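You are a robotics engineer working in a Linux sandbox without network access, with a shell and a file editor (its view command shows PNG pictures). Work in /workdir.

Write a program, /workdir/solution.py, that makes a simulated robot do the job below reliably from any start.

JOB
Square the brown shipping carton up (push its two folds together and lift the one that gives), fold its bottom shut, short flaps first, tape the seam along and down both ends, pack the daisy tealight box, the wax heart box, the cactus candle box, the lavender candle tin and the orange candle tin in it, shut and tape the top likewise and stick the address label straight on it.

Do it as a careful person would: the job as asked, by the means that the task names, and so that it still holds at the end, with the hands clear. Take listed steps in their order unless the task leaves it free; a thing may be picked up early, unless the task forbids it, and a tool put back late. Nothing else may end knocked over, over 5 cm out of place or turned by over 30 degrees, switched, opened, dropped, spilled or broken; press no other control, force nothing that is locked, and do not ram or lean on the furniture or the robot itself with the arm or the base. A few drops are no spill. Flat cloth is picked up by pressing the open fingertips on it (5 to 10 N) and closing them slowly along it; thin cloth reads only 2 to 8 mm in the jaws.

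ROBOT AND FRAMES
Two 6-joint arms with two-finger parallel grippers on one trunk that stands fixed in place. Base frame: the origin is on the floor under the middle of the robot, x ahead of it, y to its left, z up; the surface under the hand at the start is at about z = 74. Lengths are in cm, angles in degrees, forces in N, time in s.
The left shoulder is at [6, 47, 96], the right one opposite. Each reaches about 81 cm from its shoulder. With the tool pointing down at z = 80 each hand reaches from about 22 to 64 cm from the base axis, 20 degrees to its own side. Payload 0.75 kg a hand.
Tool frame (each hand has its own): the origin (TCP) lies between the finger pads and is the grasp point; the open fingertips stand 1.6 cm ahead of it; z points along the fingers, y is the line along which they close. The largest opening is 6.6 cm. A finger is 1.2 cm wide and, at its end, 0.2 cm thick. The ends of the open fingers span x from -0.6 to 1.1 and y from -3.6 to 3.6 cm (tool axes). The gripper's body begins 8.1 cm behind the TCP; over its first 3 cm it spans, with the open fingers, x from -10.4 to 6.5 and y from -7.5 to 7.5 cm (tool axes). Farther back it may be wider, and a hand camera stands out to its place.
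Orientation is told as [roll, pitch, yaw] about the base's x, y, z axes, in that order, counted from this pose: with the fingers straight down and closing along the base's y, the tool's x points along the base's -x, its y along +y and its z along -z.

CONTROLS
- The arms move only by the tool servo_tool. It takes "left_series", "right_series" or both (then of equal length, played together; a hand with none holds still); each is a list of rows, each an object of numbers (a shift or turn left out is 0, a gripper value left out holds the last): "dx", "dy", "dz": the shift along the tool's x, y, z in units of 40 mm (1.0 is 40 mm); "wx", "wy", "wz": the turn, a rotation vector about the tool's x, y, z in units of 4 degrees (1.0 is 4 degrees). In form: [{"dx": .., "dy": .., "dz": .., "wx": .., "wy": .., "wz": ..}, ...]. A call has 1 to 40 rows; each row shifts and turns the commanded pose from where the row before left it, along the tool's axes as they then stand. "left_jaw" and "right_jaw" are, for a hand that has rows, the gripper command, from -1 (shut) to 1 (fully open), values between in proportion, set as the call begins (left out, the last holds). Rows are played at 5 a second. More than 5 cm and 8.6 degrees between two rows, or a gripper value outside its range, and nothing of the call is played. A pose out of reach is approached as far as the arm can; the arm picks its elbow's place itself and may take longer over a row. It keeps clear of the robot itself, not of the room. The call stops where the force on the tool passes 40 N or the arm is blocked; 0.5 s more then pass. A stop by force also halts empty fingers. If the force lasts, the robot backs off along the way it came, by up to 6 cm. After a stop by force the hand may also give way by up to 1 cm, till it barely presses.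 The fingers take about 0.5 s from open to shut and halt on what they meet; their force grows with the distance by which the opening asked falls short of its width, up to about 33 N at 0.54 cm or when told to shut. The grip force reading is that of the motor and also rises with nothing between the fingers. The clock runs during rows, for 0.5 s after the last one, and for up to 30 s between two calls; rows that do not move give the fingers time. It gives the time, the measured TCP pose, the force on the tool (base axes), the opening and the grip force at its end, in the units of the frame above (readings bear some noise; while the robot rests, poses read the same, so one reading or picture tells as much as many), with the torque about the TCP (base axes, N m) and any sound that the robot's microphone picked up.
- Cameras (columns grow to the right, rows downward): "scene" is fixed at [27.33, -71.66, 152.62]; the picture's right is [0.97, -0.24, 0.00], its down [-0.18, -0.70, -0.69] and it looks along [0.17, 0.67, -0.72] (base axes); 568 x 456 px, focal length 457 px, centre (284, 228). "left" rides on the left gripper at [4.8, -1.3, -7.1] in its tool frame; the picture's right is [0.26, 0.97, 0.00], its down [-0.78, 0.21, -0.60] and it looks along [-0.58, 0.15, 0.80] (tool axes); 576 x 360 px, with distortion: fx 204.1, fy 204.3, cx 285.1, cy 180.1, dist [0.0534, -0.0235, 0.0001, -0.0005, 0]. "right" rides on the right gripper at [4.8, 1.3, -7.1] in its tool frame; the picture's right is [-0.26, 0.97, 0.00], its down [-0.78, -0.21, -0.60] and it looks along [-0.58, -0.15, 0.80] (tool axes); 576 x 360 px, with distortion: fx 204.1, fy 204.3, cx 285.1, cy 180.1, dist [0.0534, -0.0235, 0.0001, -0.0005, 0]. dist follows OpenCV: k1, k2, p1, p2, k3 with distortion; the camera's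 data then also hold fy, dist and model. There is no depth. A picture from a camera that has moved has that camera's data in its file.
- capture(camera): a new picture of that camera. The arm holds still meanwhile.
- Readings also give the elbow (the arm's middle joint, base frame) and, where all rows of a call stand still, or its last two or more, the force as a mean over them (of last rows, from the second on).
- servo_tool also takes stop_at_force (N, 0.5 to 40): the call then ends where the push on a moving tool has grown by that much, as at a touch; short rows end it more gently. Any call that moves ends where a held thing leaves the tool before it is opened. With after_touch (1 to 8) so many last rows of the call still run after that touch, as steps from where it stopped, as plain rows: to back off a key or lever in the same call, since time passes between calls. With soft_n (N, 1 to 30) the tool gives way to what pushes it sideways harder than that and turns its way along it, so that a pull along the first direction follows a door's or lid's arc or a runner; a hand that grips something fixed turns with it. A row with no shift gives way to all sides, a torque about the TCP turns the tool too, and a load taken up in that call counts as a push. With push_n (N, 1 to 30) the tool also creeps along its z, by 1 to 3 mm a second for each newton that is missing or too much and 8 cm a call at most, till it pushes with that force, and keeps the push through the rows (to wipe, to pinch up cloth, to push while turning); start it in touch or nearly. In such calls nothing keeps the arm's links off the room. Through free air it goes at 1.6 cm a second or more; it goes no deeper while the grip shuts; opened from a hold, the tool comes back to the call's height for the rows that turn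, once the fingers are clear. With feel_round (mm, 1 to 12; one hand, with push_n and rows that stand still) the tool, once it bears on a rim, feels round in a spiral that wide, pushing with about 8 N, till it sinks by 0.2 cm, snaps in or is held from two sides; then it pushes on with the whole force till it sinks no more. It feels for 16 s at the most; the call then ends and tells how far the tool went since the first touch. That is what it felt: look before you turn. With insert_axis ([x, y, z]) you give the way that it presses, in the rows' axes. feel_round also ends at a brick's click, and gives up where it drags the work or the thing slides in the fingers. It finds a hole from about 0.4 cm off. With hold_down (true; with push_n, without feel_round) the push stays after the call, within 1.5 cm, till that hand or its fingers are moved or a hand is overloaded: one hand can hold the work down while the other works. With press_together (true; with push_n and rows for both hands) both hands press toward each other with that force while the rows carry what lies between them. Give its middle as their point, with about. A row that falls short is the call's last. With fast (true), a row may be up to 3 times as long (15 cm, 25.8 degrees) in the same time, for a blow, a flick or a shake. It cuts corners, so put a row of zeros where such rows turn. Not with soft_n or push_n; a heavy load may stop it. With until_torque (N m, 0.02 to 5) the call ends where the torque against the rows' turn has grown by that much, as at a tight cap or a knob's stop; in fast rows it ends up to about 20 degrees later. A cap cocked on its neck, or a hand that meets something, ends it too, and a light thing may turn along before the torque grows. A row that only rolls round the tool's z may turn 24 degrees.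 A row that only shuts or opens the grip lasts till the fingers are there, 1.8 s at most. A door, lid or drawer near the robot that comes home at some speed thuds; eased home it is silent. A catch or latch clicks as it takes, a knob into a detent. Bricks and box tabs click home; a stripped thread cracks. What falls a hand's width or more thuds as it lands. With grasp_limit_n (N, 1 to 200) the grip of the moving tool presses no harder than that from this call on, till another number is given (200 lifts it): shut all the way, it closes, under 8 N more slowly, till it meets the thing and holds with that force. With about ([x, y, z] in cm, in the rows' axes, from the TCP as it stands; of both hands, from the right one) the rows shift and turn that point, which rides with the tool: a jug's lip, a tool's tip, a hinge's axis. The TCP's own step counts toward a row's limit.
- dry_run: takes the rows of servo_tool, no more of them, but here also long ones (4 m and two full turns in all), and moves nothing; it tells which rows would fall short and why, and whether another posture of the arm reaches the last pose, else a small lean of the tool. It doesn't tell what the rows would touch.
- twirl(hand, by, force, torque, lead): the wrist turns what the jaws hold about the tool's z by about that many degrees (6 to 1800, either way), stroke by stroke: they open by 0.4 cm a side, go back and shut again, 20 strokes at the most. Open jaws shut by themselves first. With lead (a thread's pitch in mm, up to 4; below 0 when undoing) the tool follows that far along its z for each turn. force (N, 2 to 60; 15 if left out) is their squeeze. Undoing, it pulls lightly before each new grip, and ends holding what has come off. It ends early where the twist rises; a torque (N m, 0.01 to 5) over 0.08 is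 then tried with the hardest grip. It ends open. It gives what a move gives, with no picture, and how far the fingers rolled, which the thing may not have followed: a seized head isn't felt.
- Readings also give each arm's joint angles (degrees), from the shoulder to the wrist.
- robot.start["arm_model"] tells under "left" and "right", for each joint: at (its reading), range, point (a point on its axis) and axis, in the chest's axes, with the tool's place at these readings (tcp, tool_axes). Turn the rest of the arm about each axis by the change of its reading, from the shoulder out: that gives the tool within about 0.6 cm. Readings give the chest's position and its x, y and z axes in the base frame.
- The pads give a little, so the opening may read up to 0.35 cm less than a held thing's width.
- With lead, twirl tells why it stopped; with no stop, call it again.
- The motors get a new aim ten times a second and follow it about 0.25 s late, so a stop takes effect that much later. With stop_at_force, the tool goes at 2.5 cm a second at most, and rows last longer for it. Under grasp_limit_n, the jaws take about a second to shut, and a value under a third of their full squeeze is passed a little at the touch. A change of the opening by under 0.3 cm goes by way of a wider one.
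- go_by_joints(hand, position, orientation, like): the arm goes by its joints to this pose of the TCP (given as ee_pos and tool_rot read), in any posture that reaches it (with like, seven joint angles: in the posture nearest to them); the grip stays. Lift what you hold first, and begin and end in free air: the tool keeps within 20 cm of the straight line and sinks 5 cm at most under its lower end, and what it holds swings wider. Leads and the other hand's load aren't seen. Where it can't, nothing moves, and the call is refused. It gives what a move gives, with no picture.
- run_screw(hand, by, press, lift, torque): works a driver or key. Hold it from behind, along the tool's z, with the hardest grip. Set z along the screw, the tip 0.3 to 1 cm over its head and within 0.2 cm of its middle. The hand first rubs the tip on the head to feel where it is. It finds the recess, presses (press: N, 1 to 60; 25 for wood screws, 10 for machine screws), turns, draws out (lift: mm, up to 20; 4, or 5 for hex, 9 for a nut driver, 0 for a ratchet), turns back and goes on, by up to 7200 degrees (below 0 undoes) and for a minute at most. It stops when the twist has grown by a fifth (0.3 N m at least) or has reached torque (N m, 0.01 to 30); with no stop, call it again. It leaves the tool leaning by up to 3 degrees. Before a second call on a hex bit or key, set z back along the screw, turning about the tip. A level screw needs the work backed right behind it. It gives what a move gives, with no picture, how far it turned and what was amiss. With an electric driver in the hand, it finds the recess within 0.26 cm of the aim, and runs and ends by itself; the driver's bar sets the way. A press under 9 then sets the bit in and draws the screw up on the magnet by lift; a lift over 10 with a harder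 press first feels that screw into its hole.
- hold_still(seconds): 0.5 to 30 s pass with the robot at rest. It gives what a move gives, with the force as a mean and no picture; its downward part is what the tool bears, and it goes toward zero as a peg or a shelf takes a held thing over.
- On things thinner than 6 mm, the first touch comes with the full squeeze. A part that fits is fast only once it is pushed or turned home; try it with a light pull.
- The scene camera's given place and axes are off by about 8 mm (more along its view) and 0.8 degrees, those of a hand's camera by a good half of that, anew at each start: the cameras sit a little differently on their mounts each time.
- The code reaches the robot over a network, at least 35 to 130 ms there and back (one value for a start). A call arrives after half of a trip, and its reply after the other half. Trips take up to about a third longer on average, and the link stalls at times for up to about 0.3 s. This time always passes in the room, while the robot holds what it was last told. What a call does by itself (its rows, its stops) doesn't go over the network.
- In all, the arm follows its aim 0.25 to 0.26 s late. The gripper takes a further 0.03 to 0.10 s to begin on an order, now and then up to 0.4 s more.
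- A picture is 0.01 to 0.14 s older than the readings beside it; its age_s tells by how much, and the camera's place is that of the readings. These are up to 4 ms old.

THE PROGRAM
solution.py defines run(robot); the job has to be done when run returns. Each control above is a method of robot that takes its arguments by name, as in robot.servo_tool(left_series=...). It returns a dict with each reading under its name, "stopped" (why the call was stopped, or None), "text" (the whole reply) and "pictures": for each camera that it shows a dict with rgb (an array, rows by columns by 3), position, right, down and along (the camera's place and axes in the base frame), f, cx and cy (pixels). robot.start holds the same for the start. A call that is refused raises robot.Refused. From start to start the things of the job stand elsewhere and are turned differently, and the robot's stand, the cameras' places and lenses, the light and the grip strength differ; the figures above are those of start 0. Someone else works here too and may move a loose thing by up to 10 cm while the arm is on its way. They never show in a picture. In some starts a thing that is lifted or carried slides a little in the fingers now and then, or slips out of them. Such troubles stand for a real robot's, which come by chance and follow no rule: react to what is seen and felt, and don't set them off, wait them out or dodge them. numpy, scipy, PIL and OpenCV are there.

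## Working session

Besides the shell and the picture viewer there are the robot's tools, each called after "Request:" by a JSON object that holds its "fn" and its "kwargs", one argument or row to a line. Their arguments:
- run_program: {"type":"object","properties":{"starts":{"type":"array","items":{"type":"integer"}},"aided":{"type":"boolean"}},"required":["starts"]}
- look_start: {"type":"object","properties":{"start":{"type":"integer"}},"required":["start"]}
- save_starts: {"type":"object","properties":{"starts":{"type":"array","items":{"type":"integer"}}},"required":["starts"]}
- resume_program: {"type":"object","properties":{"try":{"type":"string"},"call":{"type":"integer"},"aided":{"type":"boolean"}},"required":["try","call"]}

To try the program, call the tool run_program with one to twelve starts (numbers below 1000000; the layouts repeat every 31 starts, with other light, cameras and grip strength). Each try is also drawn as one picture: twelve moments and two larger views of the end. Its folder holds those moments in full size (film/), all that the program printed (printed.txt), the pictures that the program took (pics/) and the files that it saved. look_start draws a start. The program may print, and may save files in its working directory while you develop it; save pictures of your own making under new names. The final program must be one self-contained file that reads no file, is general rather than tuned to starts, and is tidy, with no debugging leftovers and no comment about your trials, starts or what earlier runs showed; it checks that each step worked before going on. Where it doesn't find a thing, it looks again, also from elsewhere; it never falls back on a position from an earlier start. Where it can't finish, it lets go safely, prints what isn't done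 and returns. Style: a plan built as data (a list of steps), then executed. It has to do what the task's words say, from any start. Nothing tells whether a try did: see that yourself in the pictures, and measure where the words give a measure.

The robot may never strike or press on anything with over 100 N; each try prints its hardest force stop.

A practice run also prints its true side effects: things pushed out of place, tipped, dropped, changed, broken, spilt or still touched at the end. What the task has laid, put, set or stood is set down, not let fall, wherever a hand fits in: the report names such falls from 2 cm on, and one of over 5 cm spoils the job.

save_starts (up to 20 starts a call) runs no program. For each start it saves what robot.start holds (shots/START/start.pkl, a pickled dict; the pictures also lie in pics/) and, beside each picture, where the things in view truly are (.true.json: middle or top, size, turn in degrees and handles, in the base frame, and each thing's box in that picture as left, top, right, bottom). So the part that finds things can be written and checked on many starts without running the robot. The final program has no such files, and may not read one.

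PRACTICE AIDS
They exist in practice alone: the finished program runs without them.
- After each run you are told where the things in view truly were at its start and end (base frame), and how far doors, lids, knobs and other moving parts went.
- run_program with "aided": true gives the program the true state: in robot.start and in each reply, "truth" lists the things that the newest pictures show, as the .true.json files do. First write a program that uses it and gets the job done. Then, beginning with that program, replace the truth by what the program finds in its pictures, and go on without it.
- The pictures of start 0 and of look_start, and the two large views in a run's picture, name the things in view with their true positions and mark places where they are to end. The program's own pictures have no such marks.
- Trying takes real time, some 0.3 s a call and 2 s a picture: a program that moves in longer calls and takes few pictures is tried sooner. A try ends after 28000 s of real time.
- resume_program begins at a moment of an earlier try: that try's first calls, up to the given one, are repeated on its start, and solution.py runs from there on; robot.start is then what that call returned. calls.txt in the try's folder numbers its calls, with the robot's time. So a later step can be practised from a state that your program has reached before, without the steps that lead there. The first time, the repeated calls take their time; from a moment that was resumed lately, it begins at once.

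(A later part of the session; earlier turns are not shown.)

```bash
cd /workdir && dev/tr; grep -a " cal \|popped\| over d\|hang\|in hand" runs/066*/log.txt | sed 's/  */ /g; s/runs.066_start//; s/.log.txt//; s/B:[^ ]* T:[^ ]*//' | cut -c1-130
```

```text
#### runs/066_start1
  [36 t=104.7 step 1:] #52 !!TROUBLE the tape gun is not to be seen survey_table/find d=[-0.1 0.2 0] dyaw=0 tilt 0 lW 2 B:?,?,0,0 T:0,?,0,0
  [36 t=104.7 step 1:] #73 !!TROUBLE the tape gun is not to be seen take_stock/survey_table/find d=[-0.1 0.2 0] dyaw=0 tilt 0 lW 2 B:0,?,?,0 T:0,?,0,0
  [36 t=104.7 step 1:] #89 !!TROUBLE the tape gun is not to be seen survey_table/find d=[-0.1 0.2 0] dyaw=0 tilt 0 lW 2 B:0,?,?,0 T:0,?,0,0
  [36 t=104.7 step 1:] #110 !!TROUBLE the tape gun is not to be seen take_stock/survey_table/find d=[-0.1 0.2 0] dyaw=0 tilt 0 lW 2 B:0,?,?,0 T:0,?,0,0
FAILED find the things on the table
wall 135 cpu 13
#### runs/066_start18
  [34 t=87.0 step 1:] #50 !!TROUBLE the tape gun is not to be seen survey_table/find d=[0.5 -0.5 0] dyaw=0 tilt 0 lW 2 B:?,?,0,0 T:0,?,0,0
  [34 t=87.0 step 1:] #71 !!TROUBLE the tape gun is not to be seen take_stock/survey_table/find d=[0.6 -0.5 0] dyaw=0 tilt 0 lW 2 B:0,?,0,0 T:0,?,?,0
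  [34 t=87.0 step 1:] #87 !!TROUBLE the tape gun is not to be seen survey_table/find d=[0.6 -0.5 0] dyaw=0 tilt 0 lW 2 B:0,?,0,0 T:0,?,?,0
  [34 t=87.0 step 1:] #108 !!TROUBLE the tape gun is not to be seen take_stock/survey_table/find d=[0.5 -0.5 0] dyaw=0 tilt 0 lW 2 B:0,?,0,0 T:?,0,?,0
FAILED find the things on the table
wall 128 cpu 13
#### runs/066_start2
  [35 t=98.2 step 1:] #51 !!TROUBLE the tape gun is not to be seen survey_table/find rW 2 B:?,0,?,0 T:0,0,0,0
  [35 t=98.2 step 1:] #72 !!TROUBLE the tape gun is not to be seen take_stock/survey_table/find d=[0.1 -0 0] dyaw=0 tilt 0 lW 2 rW 2 B:0,?,0,0 T:?,0,?,0
  [35 t=98.2 step 1:] #88 !!TROUBLE the tape gun is not to be seen survey_table/find d=[0.1 -0 0] dyaw=0 tilt 0 lW 2 rW 2 B:0,?,0,0 T:?,0,?,0
  [35 t=98.2 step 1:] #109 !!TROUBLE the tape gun is not to be seen take_stock/survey_table/find d=[0.2 -0 0] dyaw=0 tilt 0 lW 2 rW 2 B:0,?,0,0 T:?,0,?,0
FAILED find the things on the table
wall 133 cpu 13
1: cal 0.99 24.5 [ 0.5 -0. 0. -3.4 2.3 1.9 0.5 -0.5 -0. ] [ 0. -0.1 0.7 0.8 -0.8 0. 0.5 -0.1 0.4]
18: cal 0.99 19.25 [-0.9 -0.5 0.4 4. 0.1 0.2 0.1 -0. 0.1] [-0.7 0.3 -0.8 1.7 1.3 -1.9 -0.6 -0.5 -0.1]
2: cal 0.96 24.75 [ 0.1 -0.3 -0.2 -0.1 1.5 -1.4 0.4 -0.2 -0.2] [-0.1 -0.1 0. 0.3 -0.2 2.8 -0.1 -0.2 -0. ]
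```

```bash
cd /workdir && wc -l src/*.py && cat src/f_job.py
```

```text
   141 src/a_geometry.py
   124 src/b_arm.py
   274 src/c_motion.py
   169 src/d_things.py
   249 src/e_vision.py
   192 src/f_job.py
   361 src/g_carton.py
   238 src/h_tape.py
   267 src/i_goods.py
   131 src/j_plan.py
  2146 total
# ---------------------------------------------------------------------------------------------------------------------
# What the robot knows of the job, and how it keeps that up to date
# ---------------------------------------------------------------------------------------------------------------------

FREE_DEPTH = 39.0  # of the table, in front of the leaflet and the supplies
REST_POSTURES = lattice(range(0, 81, 10), (-28,), (112,), (0,), (70,), (0,))


class Job:
    def __init__(self, robot):
        self.body = Body(robot)
        self.left, self.right = self.body.arms
        self.scene = Eye("scene")
        self.eyes = {arm: Eye(arm.name, arm) for arm in self.body.arms}
        self.lookout = vec(*robot.start["pictures"]["scene"]["position"])
        self.edge = find_table_edge(View(self.scene, robot.start["pictures"]["scene"], robot.start))
        self.carton = None
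        self.gun, self.feeder, self.goods = tape_gun(), label_feeder(), goods()
        self.held = {}   # for each hand, the thing that it holds
        self.homes = {}  # for each thing that has been picked up, the tool's way down to where it was
        self.packed = []
        self.calibrated = False

    def obstacles(self, *without):
        leaflet = Pose((self.edge + FREE_DEPTH, -17, TABLE), turn(Y, 30)) @ Pose((10, 0, 20))
        fixtures = [TABLE_TOP, PLATFORM, Block(leaflet, (10, 28, 22)),
                    Block(Pose((self.edge + FREE_DEPTH + 14, -85, TABLE)), (15, 21, 22)),
                    Block(Pose((50, -95, TABLE)), (30, 22, 6))]
        if self.carton and not self.feeder.pose:  # until they are found, things may stand anywhere beside the carton
            fixtures += [Block(level(*self.carton.pose(side * 57, 0, 0)[:2], TABLE, self.carton.pose.yaw), (40, 60, 7.6))
                         for side in SIDES]
        without = (None, *without, *self.held.values())
        things = [thing for thing in (self.carton, *self.standing()) if thing not in without]
        return [block for block in fixtures if block not in without] + [b for thing in things for b in thing.blocks()]

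    def table_spots(self):
        return lattice(np.arange(self.edge + 1, self.edge + FREE_DEPTH + 14, 1.4), np.arange(-70, 36, 1.4), (TABLE,))

    def look(self, *arms, scene=True):
        eyes = [self.scene] * scene + [self.eyes[arm] for arm in arms]
        return [View(eye, self.body.robot.capture(camera=eye.name)["pictures"][eye.name], self.body.reading)
                for eye in eyes]

    def shadow(self, arm, q, target):
        """For a stack of joint angles, the share of a target's surroundings that the arm hides from the scene camera."""
        centres, radii = arm.hull(q, arm.hand_balls(WIDE))
        rays = unit(target + lattice(*[(-12, 0, 12)] * 2, (-4, 8)) - self.lookout)
        offsets = centres - self.lookout
        aside = (offsets ** 2).sum(-1, keepdims=True) - (offsets @ rays.T) ** 2
        return (aside < (radii[:, None] + 1) ** 2).any(1).mean(1)

    def rest(self, *arms):
        """Fold arms away, out of the scene camera's sight of the work."""
        for arm in arms:
            cost = self.shadow(arm, REST_POSTURES, vec(self.edge + 18, -12, TABLE + 4)) + REST_POSTURES[:, 0] / 1000
            if np.abs(REST_POSTURES[cost.argmin()] - arm.q).max() > 5:
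                self.body.travel(arm, REST_POSTURES[cost.argmin()], self.obstacles())

    def outlooks(self, arm, target, distance):
        """Joint angles, and tool attitudes, from which the hand's camera sees a target past its fingers."""
        attitudes = ATTITUDES[ATTITUDES[:, 2, 2] < -0.45][::3]
        q, stretch = arm.solve(target - attitudes @ vec(0.28 * (10 - distance), 0, distance), attitudes)
        kept = np.flatnonzero(arm.comfort(q, stretch) > 1)
        if len(kept):
            kept = kept[self.body.clearance(arm, q[kept], self.obstacles(), WIDE) > 4]
        return q[kept], attitudes[kept]

    def face(self, arm, target, distance=20, swerve=0, side=Z):
        """Turn a hand's camera on a target: from a side of it, and about swerve degrees off the present direction."""
        for farther in (0, 6, 14, 25):
            q, attitudes = self.outlooks(arm, target, distance + farther)
            if len(q):
                cost = (np.abs(angle_between(attitudes, arm.pose.R) - swerve) / 200 + attitudes[..., 2] @ side
                        + np.abs(q - arm.q).max(1) / 600 + self.shadow(arm, q, target))
                self.body.travel(arm, q[cost.argmin()], self.obstacles())
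                if arm.opening != WIDE and not len(arm.load):
                    self.body.set_jaws(arm, WIDE)
                return

    def standing(self):
        return [thing for thing in (self.gun, self.feeder, *self.goods) if thing.pose]

    def screened(self, views, thing):
        """The views, knowing that the other things may hide this one."""
        screens = [block for other in (self.carton, *self.standing()) if other is not thing for block in other.blocks()]
        return [view.past(screens) for view in views]

    def is_gone(self, thing, views):
        """Whether one of the views shows that a thing is not where it is thought to be."""
        blocks, paint = thing.parts[0]
        return any(view.votes(paint, thing.pose(core_of(blocks))).mean() < -0.6 for view in self.screened(views, thing))

    def confirm(self, thing, arm):
        """A last look with a hand that is about to take a thing."""
        if self.is_gone(thing, self.look(arm, scene=False)):
            raise Trouble(f"the {thing.name} has been moved")

    def find(self, thing, views):
        """Bring the pose of a thing up to date; where the views do not show it, look again from elsewhere."""
        last = thing.pose
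        spots = self.table_spots() + thing.height * Z
        spots = spots[gap_to(self.obstacles(TABLE_TOP, thing), spots[:, None], 0) > 0.5]
        sweep = [last.p] * 2 if last else []
        sweep += [vec(self.edge + ahead, y, TABLE) for y in ((-55, -30) if thing is self.gun else (15, -10))
                  for ahead in (12, 30)]
        for attempt, target in enumerate([*sweep, None]):
            near = np.linalg.norm(spots - last.p, axis=1) < 14 if last and attempt < 2 else slice(None)
            if pose := find_thing(self.screened(views, thing), thing, spots[near]):
                thing.pose = pose
                return
            if target is not None:
                arm = self.left if target[1] > -5 and thing is not self.gun else self.right
                self.face(arm, target, swerve=50)
                views = self.look(arm)
        raise Trouble(f"the {thing.name} is not to be seen")

    def survey_carton(self):
        """Step back from the carton and measure it with all cameras."""
        for swerve in (0, 50, 50):
            for arm in self.body.arms:
                self.face(arm, self.carton.pose(-4 * arm.sign, 0, 0), 26, swerve)
            views = self.look(*self.body.arms)
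            if carton := find_carton(views, self.carton):
                self.carton = carton
                return views
        raise Trouble("the carton is not to be seen in the shape that it should have")

    def confirm_carton(self):
        """A last look, with the hands about to touch, to see that the carton is still in its place."""
        views = self.look(*self.body.arms)
        carton = find_carton(views, self.carton)
        if carton and (np.linalg.norm(carton.pose.p - self.carton.pose.p) > 1.2
                       or angle_between(carton.pose.R, self.carton.pose.R) > 5):
            self.carton = carton
            raise Trouble("the carton has been moved")


def spot_flat_carton(job):
    """Find the flat carton, its bottom flaps toward the robot, with the scene camera."""
    flat = Carton(Pose(R=turn(X, -90)), skew=88)
    views = job.look()
    spots = job.table_spots()[::2] + (flat.resting().pose.p[2] - TABLE) * Z
    rough = search(views, [(flat.blocks(), CARD_BROWN)], spots, range(48, 133, 6))
    job.carton, matched = calibrate([job.scene], views, flat.at(rough @ flat.pose))
    if matched < 0.6:
        raise Trouble("the flat carton is not to be seen")
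    return views


def learn_arms(job):
    """Picture the flat carton from many sides with each hand, and learn from that where hands and cameras truly are."""
    job.rest(job.right, job.left)
    views, seen_at = spot_flat_carton(job), job.carton.pose
    for arm in job.body.arms:
        options = [job.outlooks(arm, seen_at(along, 0, 0), distance) for along in (-8, 8) for distance in (15, 24)]
        q, attitudes = (np.concatenate(column) for column in zip(*options))
        chosen = [np.abs(q[:, 5]).argmin()]
        while len(chosen) < 7:
            chosen.append(np.min([angle_between(attitudes, attitudes[index]) + 0.3 * np.abs(q - q[index])[:, :5].sum(1)
                                  for index in chosen], 0).argmax())
        while chosen:
            chosen.sort(key=lambda index: np.abs(q[index] - arm.q).max())
            job.body.travel(arm, q[chosen.pop(0)], job.obstacles(), WIDE)
            views += job.look(arm, scene=False)
        job.rest(arm)
    spot_flat_carton(job)
    if np.linalg.norm(job.carton.pose(12, 0, 0) - seen_at(12, 0, 0)) > 0.6:
        raise Trouble("the carton has been moved")
    job.carton, matched = calibrate([job.scene, *job.eyes.values()], views, job.carton)
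    job.edge = find_table_edge(views[0])
    for arm in job.body.arms:
        job.body.anchor(arm)
    log('   cal', round(matched, 2), job.edge, *(np.r_[a.zero_error, a.base_error].round(1) for a in job.body.arms))
    if matched < 0.75:
        raise Trouble("the pictures of the carton do not agree")
    job.calibrated = True


def survey_table(job):
    """Find the tape gun, the label feeder and the goods."""
    job.face(job.right, vec(job.edge + 20, -52, TABLE))
    job.find(job.gun, job.look(job.right))
    job.rest(job.right)
    views = job.look()
    for ahead in (14, 30):
        job.face(job.left, vec(job.edge + ahead, 14, TABLE), 22, swerve=40)
        views += job.look(job.left, scene=False)
    for thing in (job.feeder, *job.goods):
        if thing not in job.packed:
            job.find(thing, views)
```

```bash
cd /workdir && cat src/j_plan.py && cat dev/harness.py && cat dev/b
```

```text
# ---------------------------------------------------------------------------------------------------------------------
# The plan
# ---------------------------------------------------------------------------------------------------------------------

@dataclass
class Step:
    what: str
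    action: object
    arguments: tuple = ()
    back: int = 0  # how many of the steps before it have to be done again after a trouble


def clear_hands(job):
    job.rest(job.left, job.right)


PLAN = [
    Step("calibrate the arms on the flat carton", learn_arms),
    Step("find the things on the table", survey_table),
    Step("make room for the carton", make_room),
    Step("lay the flat carton within reach", slide_flat_carton, back=1),
    Step("square the carton up", square_up, back=2),
    Step("stand the carton bottom up", stand_bottom_up, back=3),
    Step("fold the bottom's short flaps", fold_short_flaps, (148,)),
    Step("fold the bottom's long flaps", fold_long_flaps),
    Step("tape the bottom", tape_seam, back=1),
    Step("put the tape gun back", return_gun),
    Step("check the bottom's tape", check_tape, back=3),
    Step("turn the carton upright", turn_upright),
    Step("open the top wide", open_wide),
    Step("pack the daisy tealight box", pack, (0, Berth((1.5, -2.8), (2.8, -2.8), -90, (17,), shove=True))),
    Step("pack the wax heart box", pack, (1, Berth((-1.5, -2.8), (-2.8, -2.8), -90, (17,), shove=True))),
    Step("pack the cactus candle box", pack, (2, Berth((-1.5, -4.4), (-1.5, -5), -90, (18,)))),
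    Step("pack the lavender candle tin", pack, (3, Berth((-1.6, 4.5), (-1.6, 5.1), 90, (18,)))),
    Step("pack the orange candle tin", pack, (4, Berth((3.2, 0.6), (1.9, 0.5), 90, (7, 14)))),
    Step("bring the carton back to its working place", bring_to, (WORKING_PLACE,)),
    Step("fold the top's short flaps", fold_short_flaps, (141,)),
    Step("fold the top's long flaps", fold_long_flaps),
    Step("tape the top", tape_seam, back=1),
    Step("put the tape gun back", return_gun),
    Step("check the top's tape", check_tape, back=3),
    Step("take the address label", take_label),
    Step("stick the address label on", stick_label),
    Step("take the hands clear", clear_hands),
]


TRIES = 4
ESCAPES = unit(lattice((-1, 0, 1), (-1, 0, 1), (0.3, 1.2, 4)))


def part_hands(job):
    """If the carton is caught between the hands, ease them apart."""
    body = job.body
    if job.carton and not job.held and all(body.clearance(arm, arm.q[None], job.carton.blocks(), arm.opening)[0] < 1
                                           for arm in body.arms):
        apart = 2 * unit((job.left.pose.p - job.right.pose.p) * (1, 1, 0))
        body.together({arm: arm.pose.shifted(-arm.sign * apart) for arm in body.arms}, speed=1.5)


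def back_off(job, arm):
    """Take a hand out into free air, each time in the direction that gains the most room."""
    body, obstacles = job.body, job.obstacles()
    for _ in range(5):
        if body.clearance(arm, arm.q[None], obstacles, arm.opening)[0] > 2:
            break
        q, stretch = arm.solve(arm.pose.p + ESCAPES[:, None] * vec(1.5, 3, 4.5)[:, None], arm.pose.R)
        room = body.clearance(arm, q.reshape(-1, 6), obstacles, arm.opening).reshape(stretch.shape)
        beyond = (stretch > REACH - 0.1) | ((q < JOINT_LOW) | (q > JOINT_HIGH)).any(-1)
        merit = (np.minimum(room, 3) - 20 * beyond).mean(1) + ESCAPES[:, 2]
        body.move(arm, arm.pose.shifted(4.5 * ESCAPES[merit.argmax()]))
    body.anchor(arm)


def let_go(job, arm):
    """Set down what a hand holds, unless it has slipped out."""
    if arm in job.held and job.body.width(arm) < 1:
        release(job, arm, arm.pose)
    if arm in job.held:
        put_back(job, arm)


def take_stock(job):
    if job.calibrated:
        job.survey_carton()
        survey_table(job)


def attempt(job, what, action, *arguments):
    """Tells whether an action has worked."""
    try:
        action(job, *arguments)
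    except (Trouble, job.body.robot.Refused) as trouble:
        print(f"Could not {what}: {trouble}.")
        dbg(job, ('trouble', trouble))
        return False
    return True


def recover(job):
    attempt(job, "let go of the carton", part_hands)
    job.carton = job.carton and job.carton.released()
    for action in (back_off, let_go):
        for arm in (job.right, job.left):
            attempt(job, f"free the {arm.name} hand", action, arm)
    attempt(job, "see how things stand", take_stock)


def execute(job, plan, index=0):
    """Carry out the steps; returns those that are not done."""
    troubles = [0] * len(plan)
    while index < len(plan) and max(troubles) < TRIES:
        step = plan[index]
        if attempt(job, step.what, step.action, *step.arguments):
            index += 1
            dbg(job, ('mark', index), False)
        else:
            troubles[index] += 1
            index -= step.back
            recover(job)
    return plan[index:]


def run(robot):
    job = Job(robot)
    undone = execute(job, PLAN)
    if undone:
        attempt(job, "take the hands clear", clear_hands)
        print("Not done: " + "; ".join(step.what for step in undone) + ".")
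    else:
        print("The carton is packed, taped and labelled.")


# ======================= development harness =======================
from scipy.optimize import least_squares
import pickle, json, os, sys, time, traceback, types
np.set_printoptions(precision=2, suppress=True, linewidth=200)
RESUME=None; UNTIL=99; FROM=None; HOOK=None; STOP_ON_TROUBLE=False
def log(*a):
    with open('log.txt','a') as f: print(*a,file=f)
class Spy:
    def __init__(s,robot): s.r=robot; s.start=robot.start; s.n=0; s.T={}; s.Refused=robot.Refused; s.note(robot.start)
    def __getstate__(s): return {k:v for k,v in s.__dict__.items() if k not in('r','start','Refused')}
    def note(s,r):
        for t in r.get('truth') or []: s.T[t['name'].replace('brown shipping ','').replace('carton ','')]=dict(t,n=s.n)
        extra=[l[:250] for l in r.get('text','').split('\n') if l and not l.startswith(('left_','right_','clock','chest','left joints','right joints','truth','stops so far')) and l.replace('rip','').strip(' ,.')!='heard:']
        if extra and 'clock' in r and extra!=['heard: snap'] and not r.get('stopped'): log('  TEXT',s.n,extra)
        with open('rec.pkl','ab') as f: pickle.dump((s.n,{k:v for k,v in r.items() if k not in('pictures','text','arm_model')}),f)
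        return r
    def servo_tool(s,**k): s.n+=1; return s.note(dict(s.r.servo_tool(**k),sent=(s.n,k)))
    def hold_still(s,**k): s.n+=1; return s.note(s.r.hold_still(**k))
    def capture(s,camera):
        s.n+=1
        r=s.note(s.r.capture(camera=camera)); p=r['pictures'][camera]; cv2.imwrite(f'c{s.n:03d}_{camera[0]}.png',p['rgb'][...,::-1])
        json.dump({k:(v.tolist() if hasattr(v,'tolist') else v) for k,v in p.items() if k!='rgb'},open(f'c{s.n:03d}_{camera[0]}.json','w')); return r
class Pk(pickle.Pickler):
    def persistent_id(s,o): return o.__name__ if isinstance(o,(type,types.FunctionType)) and globals().get(o.__name__) is o and o.__module__==Pose.__module__ else None
class Un(pickle.Unpickler):
    def persistent_load(s,n): return globals()[n]
def mark(job,index):
    b=job.body; b.reading={k:v for k,v in b.reading.items() if k not in('pictures','truth')}
    with open(f'st{b.robot.n:03d}.pkl','wb') as f: Pk(f).dump((job,index))
    log(f'== mark {b.robot.n} t={b.reading.get("clock")} cpu={time.process_time():.0f} next {index}: {PLAN[index].what if index<len(PLAN) else "END"}')
def restore(robot,run,n):
    job,index=Un(open(f'/workdir/runs/{run}/st{n:03d}.pkl','rb')).load(); job.body.robot.r=robot; job.body.robot.Refused=robot.Refused
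    for old,new in zip((job.gun,job.feeder,*job.goods),(tape_gun(),label_feeder(),*goods())): old.parts,old.bulk=new.parts,new.bulk
    for k,v in dict(held={},packed=[],calibrated=True).items(): job.__dict__.setdefault(k,v)
    return job,index
def tcarton(job):
    """truth in the frame of the believed carton"""
    T=job.body.robot.T; n=job.body.robot.n; o=''
    if job.carton and 'carton' in T and T['carton']['n']==n:
        t=T['carton']; c=vec(*t['centre']); w=min((job.carton.wall(i).p for i in(2,3)),key=lambda p:np.linalg.norm(p-c))
        o+=f" d={((c-w)@turn(Z,job.carton.pose.yaw)).round(1)} dyaw={wrap(t['yaw']-job.carton.pose.yaw,180):.0f} tilt {t['tilt']}"
    T={k:t for k,t in T.items() if t['n']==n}
    o+=''.join(f" {k[0]}W {T[k]['now']:.0f}" for k in('left wall','right wall') if k in T)
    for e in('bottom','top'): o+=f' {e[0].upper()}:'+','.join(f"{T[f'{k} {e} flap']['now']:.0f}" if f'{k} {e} flap' in T else '?' for k in('left','right','front','back'))
    return o
def moved(job):
    t=job.body.robot.T.get('carton'); now=np.r_[t['centre'],t['yaw']/5]; last=getattr(job,'_last',now*0)
    if np.abs(now-last).max()<.45: return ''
    job._last=now; return tcarton(job).split(' tilt')[0]
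def tgun(job,guess):
    t=job.body.robot.T.get('red tape gun')
    if not t or t['n']!=job.body.robot.n: return None
    c=vec(*t['centre']); h=vec(*t['handles'][0]); f=lambda x:from_rotvec(x)@guess.R
    x=least_squares(lambda x:np.r_[(f(x)@vec(9.33,1.78,0)-(c-h))/.05,(np.degrees(np.arccos(f(x)[2,2]))-t['tilt'])/.4*(t['tilt']>5),x*.05,(x@guess.R[:,0])*.7],np.zeros(3)).x
    return Pose(h,f(x))
def dbg(job,tag,picture=True):
    b=job.body; T=b.robot.T
    if picture: b.robot.capture(camera='scene')
    o=f'#{b.robot.n} '
    if isinstance(tag,str): log(o+tag+tcarton(job),'lag',*(b.lag(a).round(1) for a in b.arms))
    elif tag[0]=='mark': log('   state'+tcarton(job)+tthings(job)*(tag[1]==2)); mark(job,tag[1])
    elif tag[0]=='trouble':
        log(o+'!!TROUBLE',str(tag[1]).split(': the force on')[0],'/'.join(f.name for f in traceback.extract_tb(tag[1].__traceback__)[1:]),tcarton(job))
        if STOP_ON_TROUBLE: raise KeyboardInterrupt
    elif tag[0]=='tape':
        g0=b.tool(job.right)@tag[1].inverse(); g=tgun(job,g0); P=job.carton.pose
        lean=lambda g:round(atan2(-g.R[:,0]@P.R[:,0],-g.R[2,0]))
        log(o+'tape',np.round(tag[2],1) if not isinstance(tag[2],str) else tag[2],'est',P.local(g0(ROLLER)).round(1),lean(g0),*(('true',P.local(g(ROLLER)).round(1),lean(g)) if g else ()),'rips',b.heard.count('rip'),'SNAP'*('snap' in b.heard),moved(job))
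    elif tag[0]=='hang':
        tool=b.tool(job.right); g=tgun(job,tool@GUN_HANG.inverse())
        if g: d=GUN_HANG.inverse()@g.inverse()@tool; log(o+'hang',d.p.round(1),to_rotvec(d.R).round(),b.reading['right_finger_force'])
    elif tag[0]=='good':
        _,good,arm,what,lean=tag; t=T.get(good.name)
        if t and t['n']==b.robot.n:
            c=vec(*t['centre']); log(o+what,good.name[:6],arm.name[0],lean,'in tool',b.tool(arm).local(c).round(1),'in carton',job.carton.pose.local(c).round(1),'yaw',round(wrap(t['yaw']-job.carton.pose.yaw,180)),'tilt',t['tilt'],'w',b.width(arm),'lag',b.lag(arm).round(1),moved(job))
        else: log(o+what,good.name[:6],arm.name[0],lean,'unseen','w',b.width(arm),'lag',b.lag(arm).round(1))
def tthings(job):
    T=job.body.robot.T; o=''
    for th,k in [(job.gun,'red tape gun'),(job.feeder,'address label')]+[(g,g.name) for g in job.goods]:
        if th.pose and k in T:
            t=T[k]; d=vec(*(t['handles'][0] if th is job.gun else t['centre']))-th.pose.p; dy=wrap(t['yaw']-th.pose.yaw,90)*(len(th.yaws)>1)
            if np.abs(d).max()>.35 or abs(dy)>3: o+=f' {th.name[:6]} {d.round(1)} {dy:.0f}'
    return o
def run(robot):
    t0=time.time(); globals()['print']=lambda *a,**k:__import__('builtins').print(*a,**k) if k else None
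    try:
        if RESUME: job,first=restore(robot,*RESUME)
        else: job,first=Job(Spy(robot)),0
        if HOOK: HOOK(job)
        undone=execute(job,PLAN[:UNTIL],first if FROM is None else FROM)
        log('FAILED '+undone[0].what if undone else 'FINISHED')
    except KeyboardInterrupt: pass
    except Exception as e: log('ABORT',repr(e),[(f.name,f.line[:70]) for f in traceback.extract_tb(e.__traceback__)[-4:]])
    log('wall',round(time.time()-t0),'cpu',round(time.process_time()))
#!/bin/bash
# dev/b [python statements...]  -> solution.py with harness
cd /workdir; cat src/*.py dev/harness.py > solution.py; for f in "$@"; do if [ -f "dev/$f" ]; then cat dev/$f; else echo "$f"; fi >> solution.py; done
python3 -m pyflakes solution.py 2>/dev/null | grep -v "imported but\|redefinition"; python3 -B -c "import solution"
```

```bash
cd /workdir && cat src/a_geometry.py src/b_arm.py
```

```text
"""Erect a flat shipping carton, tape its bottom, pack five goods, tape the top and stick the label on.

Lengths are in cm, angles in degrees, forces in N and torques in N m. PLAN, at the end of the file, lists the steps.
"""
import copy
import functools
import itertools
from dataclasses import dataclass, field, replace

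import cv2
import numpy as np
from scipy.ndimage import map_coordinates
from scipy.spatial.distance import cdist
from scipy.spatial.transform import Rotation


class Trouble(Exception):
    """A step did not work out."""


# ---------------------------------------------------------------------------------------------------------------------
# Geometry
# ---------------------------------------------------------------------------------------------------------------------

X, Y, Z = np.eye(3)
SIDES = (1, -1)
TABLE = 74.0


def vec(*values):
    return np.array(values, float)


def unit(a):
    return a / np.linalg.norm(a, axis=-1, keepdims=True)


def sin(degrees):
    return np.sin(np.radians(degrees))


def cos(degrees):
    return np.cos(np.radians(degrees))


def atan2(y, x):
    return np.degrees(np.arctan2(y, x))


def wrap(degrees, period=360):
    return (degrees + period / 2) % period - period / 2


def turn(axis, degrees):
    """The rotation about an axis; a stack of rotations for an array of angles."""
    x, y, z = axis / np.sqrt(axis @ axis)
    skew = np.array([[0, -z, y], [z, 0, -x], [-y, x, 0]])
    angle = np.asarray(degrees, float)[..., None, None]
    return np.eye(3) + sin(angle) * skew + (1 - cos(angle)) * (skew @ skew)


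def from_rotvec(degrees):
    return Rotation.from_rotvec(np.radians(degrees)).as_matrix()


def to_rotvec(axes):
    return np.degrees(Rotation.from_matrix(axes).as_rotvec())


def angle_between(a, b):
    """The angle of the turn between two sets of axes, or stacks of them."""
    return np.degrees(np.arccos(np.clip(((a * b).sum((-1, -2)) - 1) / 2, -1, 1)))


def axes_along(z, y):
    """Axes with the given z and a y as near as can be to the given one."""
    z = unit(z)
    y = unit(y - z * (z @ y))
    return np.c_[np.cross(y, z), y, z]


class Pose:
    """A place p and axes R. Poses compose with @; called with points, a pose carries them out of its own frame."""

    def __init__(self, p=(0, 0, 0), R=np.eye(3)):
        self.p, self.R = np.array(p, float), np.array(R, float)

    def __matmul__(self, other):
        return Pose(self(other.p), self.R @ other.R)

    def __call__(self, *points):
        return self.p + np.asarray(points[0] if len(points) == 1 else points, float) @ self.R.T

    def local(self, points):
        return (points - self.p) @ self.R

    def inverse(self):
        return Pose(-self.p @ self.R, self.R.T)

    def shifted(self, by):
        return Pose(self.p + by, self.R)

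    def toward(self, other, share):
        return Pose(self.p + share * (other.p - self.p), self.R @ from_rotvec(share * to_rotvec(self.R.T @ other.R)))

    @property
    def yaw(self):
        return atan2(self.R[1, 0], self.R[0, 0])


def level(x, y, z, yaw):
    return Pose((x, y, z), turn(Z, yaw))


@dataclass(eq=False)
class Block:
    """A box-shaped obstacle."""
    pose: Pose
    half: tuple

    def distance(self, points):
        beyond = np.abs(self.pose.local(points)) - self.half
        outside = np.maximum(beyond, 0)
        inside = np.minimum(np.maximum(np.maximum(beyond[..., 0], beyond[..., 1]), beyond[..., 2]), 0)
        return np.sqrt(np.einsum("...i,...i", outside, outside)) + inside

    def pierced(self, eye, points, until=np.inf):
        """Whether the lines of sight from an eye through points meet the block, within a share of the way to them."""
        origin, rays = self.pose.local(eye), (points - eye) @ self.pose.R + 1e-9
        middle, half = -origin / rays, np.abs(self.half / rays)
        return np.maximum((middle - half).max(-1), 0) < np.minimum((middle + half).min(-1), until)


def placed(blocks, pose):
    return [Block(pose @ block.pose, block.half) for block in blocks]


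def lattice(*ticks):
    return np.stack(np.meshgrid(*ticks, indexing="ij"), -1).reshape(-1, len(ticks)).astype(float)


# ---------------------------------------------------------------------------------------------------------------------
# The arms: kinematics, hull, softness
# ---------------------------------------------------------------------------------------------------------------------

UPPER_ARM, FOREARM, HAND, ELBOW_KINK = 30.59, 30.0, 20.0, 11.3
REACH = 59.8
JOINT_LOW, JOINT_HIGH = vec(-80, -60, 20, -168, -100, -168), vec(120, 69, 172, 168, 122, 168)
STIFFNESS = vec(2.0, 2.7, 4.5, 1.3, 1.0, 0.3)  # N m per degree
FINGERTIP, WIDE, SHUT = 1.6, 6.6, 0.3
POINTING_DOWN = np.diag([-1.0, 1.0, -1.0])


def fingertip_at(point, axes, x=0.25, y=0.0):
    """The tool pose that puts a place on the line of the fingertips at a point."""
    return Pose(point - axes @ vec(x, y, FINGERTIP), axes)


class Arm:
    """One arm. Joint angles and poses are true ones: readings plus the errors that calibration has found."""

    def __init__(self, name):
        self.name = name
        self.sign = 1 if name == "right" else -1
        self.zero_error = np.zeros(6)
        self.base_error = np.zeros(3)
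        self.q = np.zeros(6)          # where the joints are meant to be
        self.give = np.zeros(6)       # how far beyond that they are commanded, in order to press
        self.rubbing = np.zeros(6)    # which way each joint's friction is loaded, from -1 to 1
        self.command = Pose()         # the pose that the robot was last told, in its own reckoning
        self.opening = WIDE
        self.load = np.zeros((0, 4))  # balls (x, y, z, radius) that cover the held thing, in the tool frame

    @property
    def shoulder(self):
        return vec(6, -47 * self.sign, 96) + self.base_error

    def links(self, q):
        """Elbow, wrist and tool axes for joint angles, or for a stack of them."""
        waist = turn(Z, self.sign * q[..., 0])
        elbow = self.shoulder + UPPER_ARM * (waist @ turn(Y, q[..., 1] + ELBOW_KINK))[..., 2]
        forearm = waist @ turn(Y, q[..., 1] + q[..., 2])
        tool = forearm @ turn(Z, self.sign * q[..., 3]) @ turn(Y, q[..., 4]) @ turn(Z, self.sign * q[..., 5])
        return elbow, elbow + FOREARM * forearm[..., 2], tool

    def pose_at(self, q):
        _, wrist, tool = self.links(q)
        return Pose(wrist + HAND * tool[:, 2], tool)

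    @property
    def pose(self):
        return self.pose_at(self.q)

    def solve(self, p, R):
        """Joint angles, with the wrist bent downward, and the shoulder-to-wrist distance for stacks of tool poses."""
        wrist = p - HAND * R[..., 2] - self.shoulder
        stretch = np.linalg.norm(wrist, axis=-1)
        heading = atan2(wrist[..., 1], wrist[..., 0])
        bend = np.degrees(np.arccos(np.clip(
            (stretch ** 2 - UPPER_ARM ** 2 - FOREARM ** 2) / (2 * UPPER_ARM * FOREARM), -1, 1)))
        lean = (atan2(np.hypot(wrist[..., 0], wrist[..., 1]), wrist[..., 2])
                - atan2(FOREARM * sin(bend), UPPER_ARM + FOREARM * cos(bend)))
        rest = np.swapaxes(turn(Z, heading) @ turn(Y, lean + bend), -1, -2) @ R
        return np.stack([self.sign * heading, lean - ELBOW_KINK, bend + ELBOW_KINK,
                         self.sign * atan2(rest[..., 1, 2], rest[..., 0, 2]),
                         np.degrees(np.arccos(np.clip(rest[..., 2, 2], -1, 1))),
                         self.sign * atan2(rest[..., 2, 1], -rest[..., 2, 0])], -1), stretch

    def joints_for(self, pose, like=None):
        """Joint angles for a pose; with like, in that one of the wrist's two postures which is nearer to these."""
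        q, stretch = self.solve(pose.p, pose.R)
        if like is not None:
            flipped = vec(*q[:3], wrap(q[3] + 180), -q[4], wrap(q[5] + 180))
            q = min(q, flipped, key=lambda option: np.abs(option - like).sum())
        if stretch > REACH or (q < JOINT_LOW).any() or (q > JOINT_HIGH).any():
            raise Trouble(f"the {self.name} arm does not reach {pose.p.round(1)} (joints {q.round()})")
        return q

    @staticmethod
    def comfort(q, stretch):
        """How far postures are from the arm's limits and from a straight wrist, on the scale of a clearance."""
        wrist_limit = np.where(np.abs(q[..., 5]) > 125, 100, 120)
        return np.min([(REACH - 0.3 - stretch) * 0.7, (68 - q[..., 1]) / 3, (155 - q[..., 2]) / 6,
                       (150 - np.abs(q[..., 3])) / 8, (q[..., 4] - 10) / 8, (wrist_limit - q[..., 4]) / 5,
                       (165 - np.abs(q[..., 5])) / 8], 0)

    def give_for(self, q, force, moment):
        """How far beyond q the joints must be commanded for the tool to exert a force and a moment."""
        _, wrist, tool = self.links(q + np.r_[np.zeros((1, 6)), np.eye(6) * 0.01])
        places = (wrist + HAND * tool[..., 2]) / 100
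        work = (places[1:] - places[0]) @ force + np.radians(to_rotvec(tool[1:] @ tool[0].T)) @ moment
        return work / np.radians(0.01) / STIFFNESS

    def softness(self, q):
        """By how much the joints sag under the arm's weight, and by how much they stick."""
        elbow, wrist, tool = self.links(q)
        outward = turn(Z, self.sign * q[0])[:, 0]
        weight = (0.079 * (elbow - self.shoulder) + 0.113 * (wrist - self.shoulder) + 0.74 * tool[:, 2]) @ outward
        return vec(0, 0.17 * weight, -0.1, 0, 0.15, 0), vec(0.15, 0.68 + 0.11 * abs(weight), 0.6, 0.3, 0.35, 0.3)

    def command_for(self, q):
        """The pose to tell the robot so that the joints come to rest at q."""
        sag, friction = self.softness(q)
        return self.pose_at(q - self.zero_error - sag + friction * self.rubbing).shifted(-self.base_error)

    def hand_balls(self, opening):
        """Balls (x, y, z, radius) that cover the hand, in the tool frame."""
        finger = [(0.25, 0.2, 0.9, 0.7), (0.2, 0.5, -1.3, 1.0), (0.1, 0.9, -3.5, 1.5), (-1.2, 1.3, -6, 1.5),
                  (1.2, 1.3, -6, 1.5)]
        fingers = [(x, side * (opening / 2 + y), z, radius) for x, y, z, radius in finger for side in SIDES]
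        rail = [(x, y, -9.3, 1.7) for x in (-2, 2) for y in (-6, -3, 0, 3, 6)]
        bracket = [(x, y, z, 1.8) for x, z in ((-8, -12.2), (-10.2, -11.3)) for y in (-1.2, 1.2)]
        rest = [(-5, 0, -12.3, 2.4), (4.9, 1.3 * self.sign, -8.4, 1.8), (0, 0, -13, 3.2), (0, 0, -17, 3.4),
                (0, 0, -20, 3.6)]
        return np.array(fingers + rail + bracket + rest)

    def hull(self, q, balls):
        """Centres and radii of balls that cover the hand and the arm, for a stack of joint angles."""
        elbow, wrist, tool = self.links(q)
        hand = wrist[:, None] + (balls[:, :3] + HAND * Z) @ np.swapaxes(tool, 1, 2)
        shares = np.linspace(0, 1, 7)[1:, None]
        forearm = wrist[:, None] + (elbow - wrist)[:, None] * shares
        return np.concatenate([hand, forearm], 1), np.r_[balls[:, 3], 3, 3, 3, 3.5, 4, 5]
```

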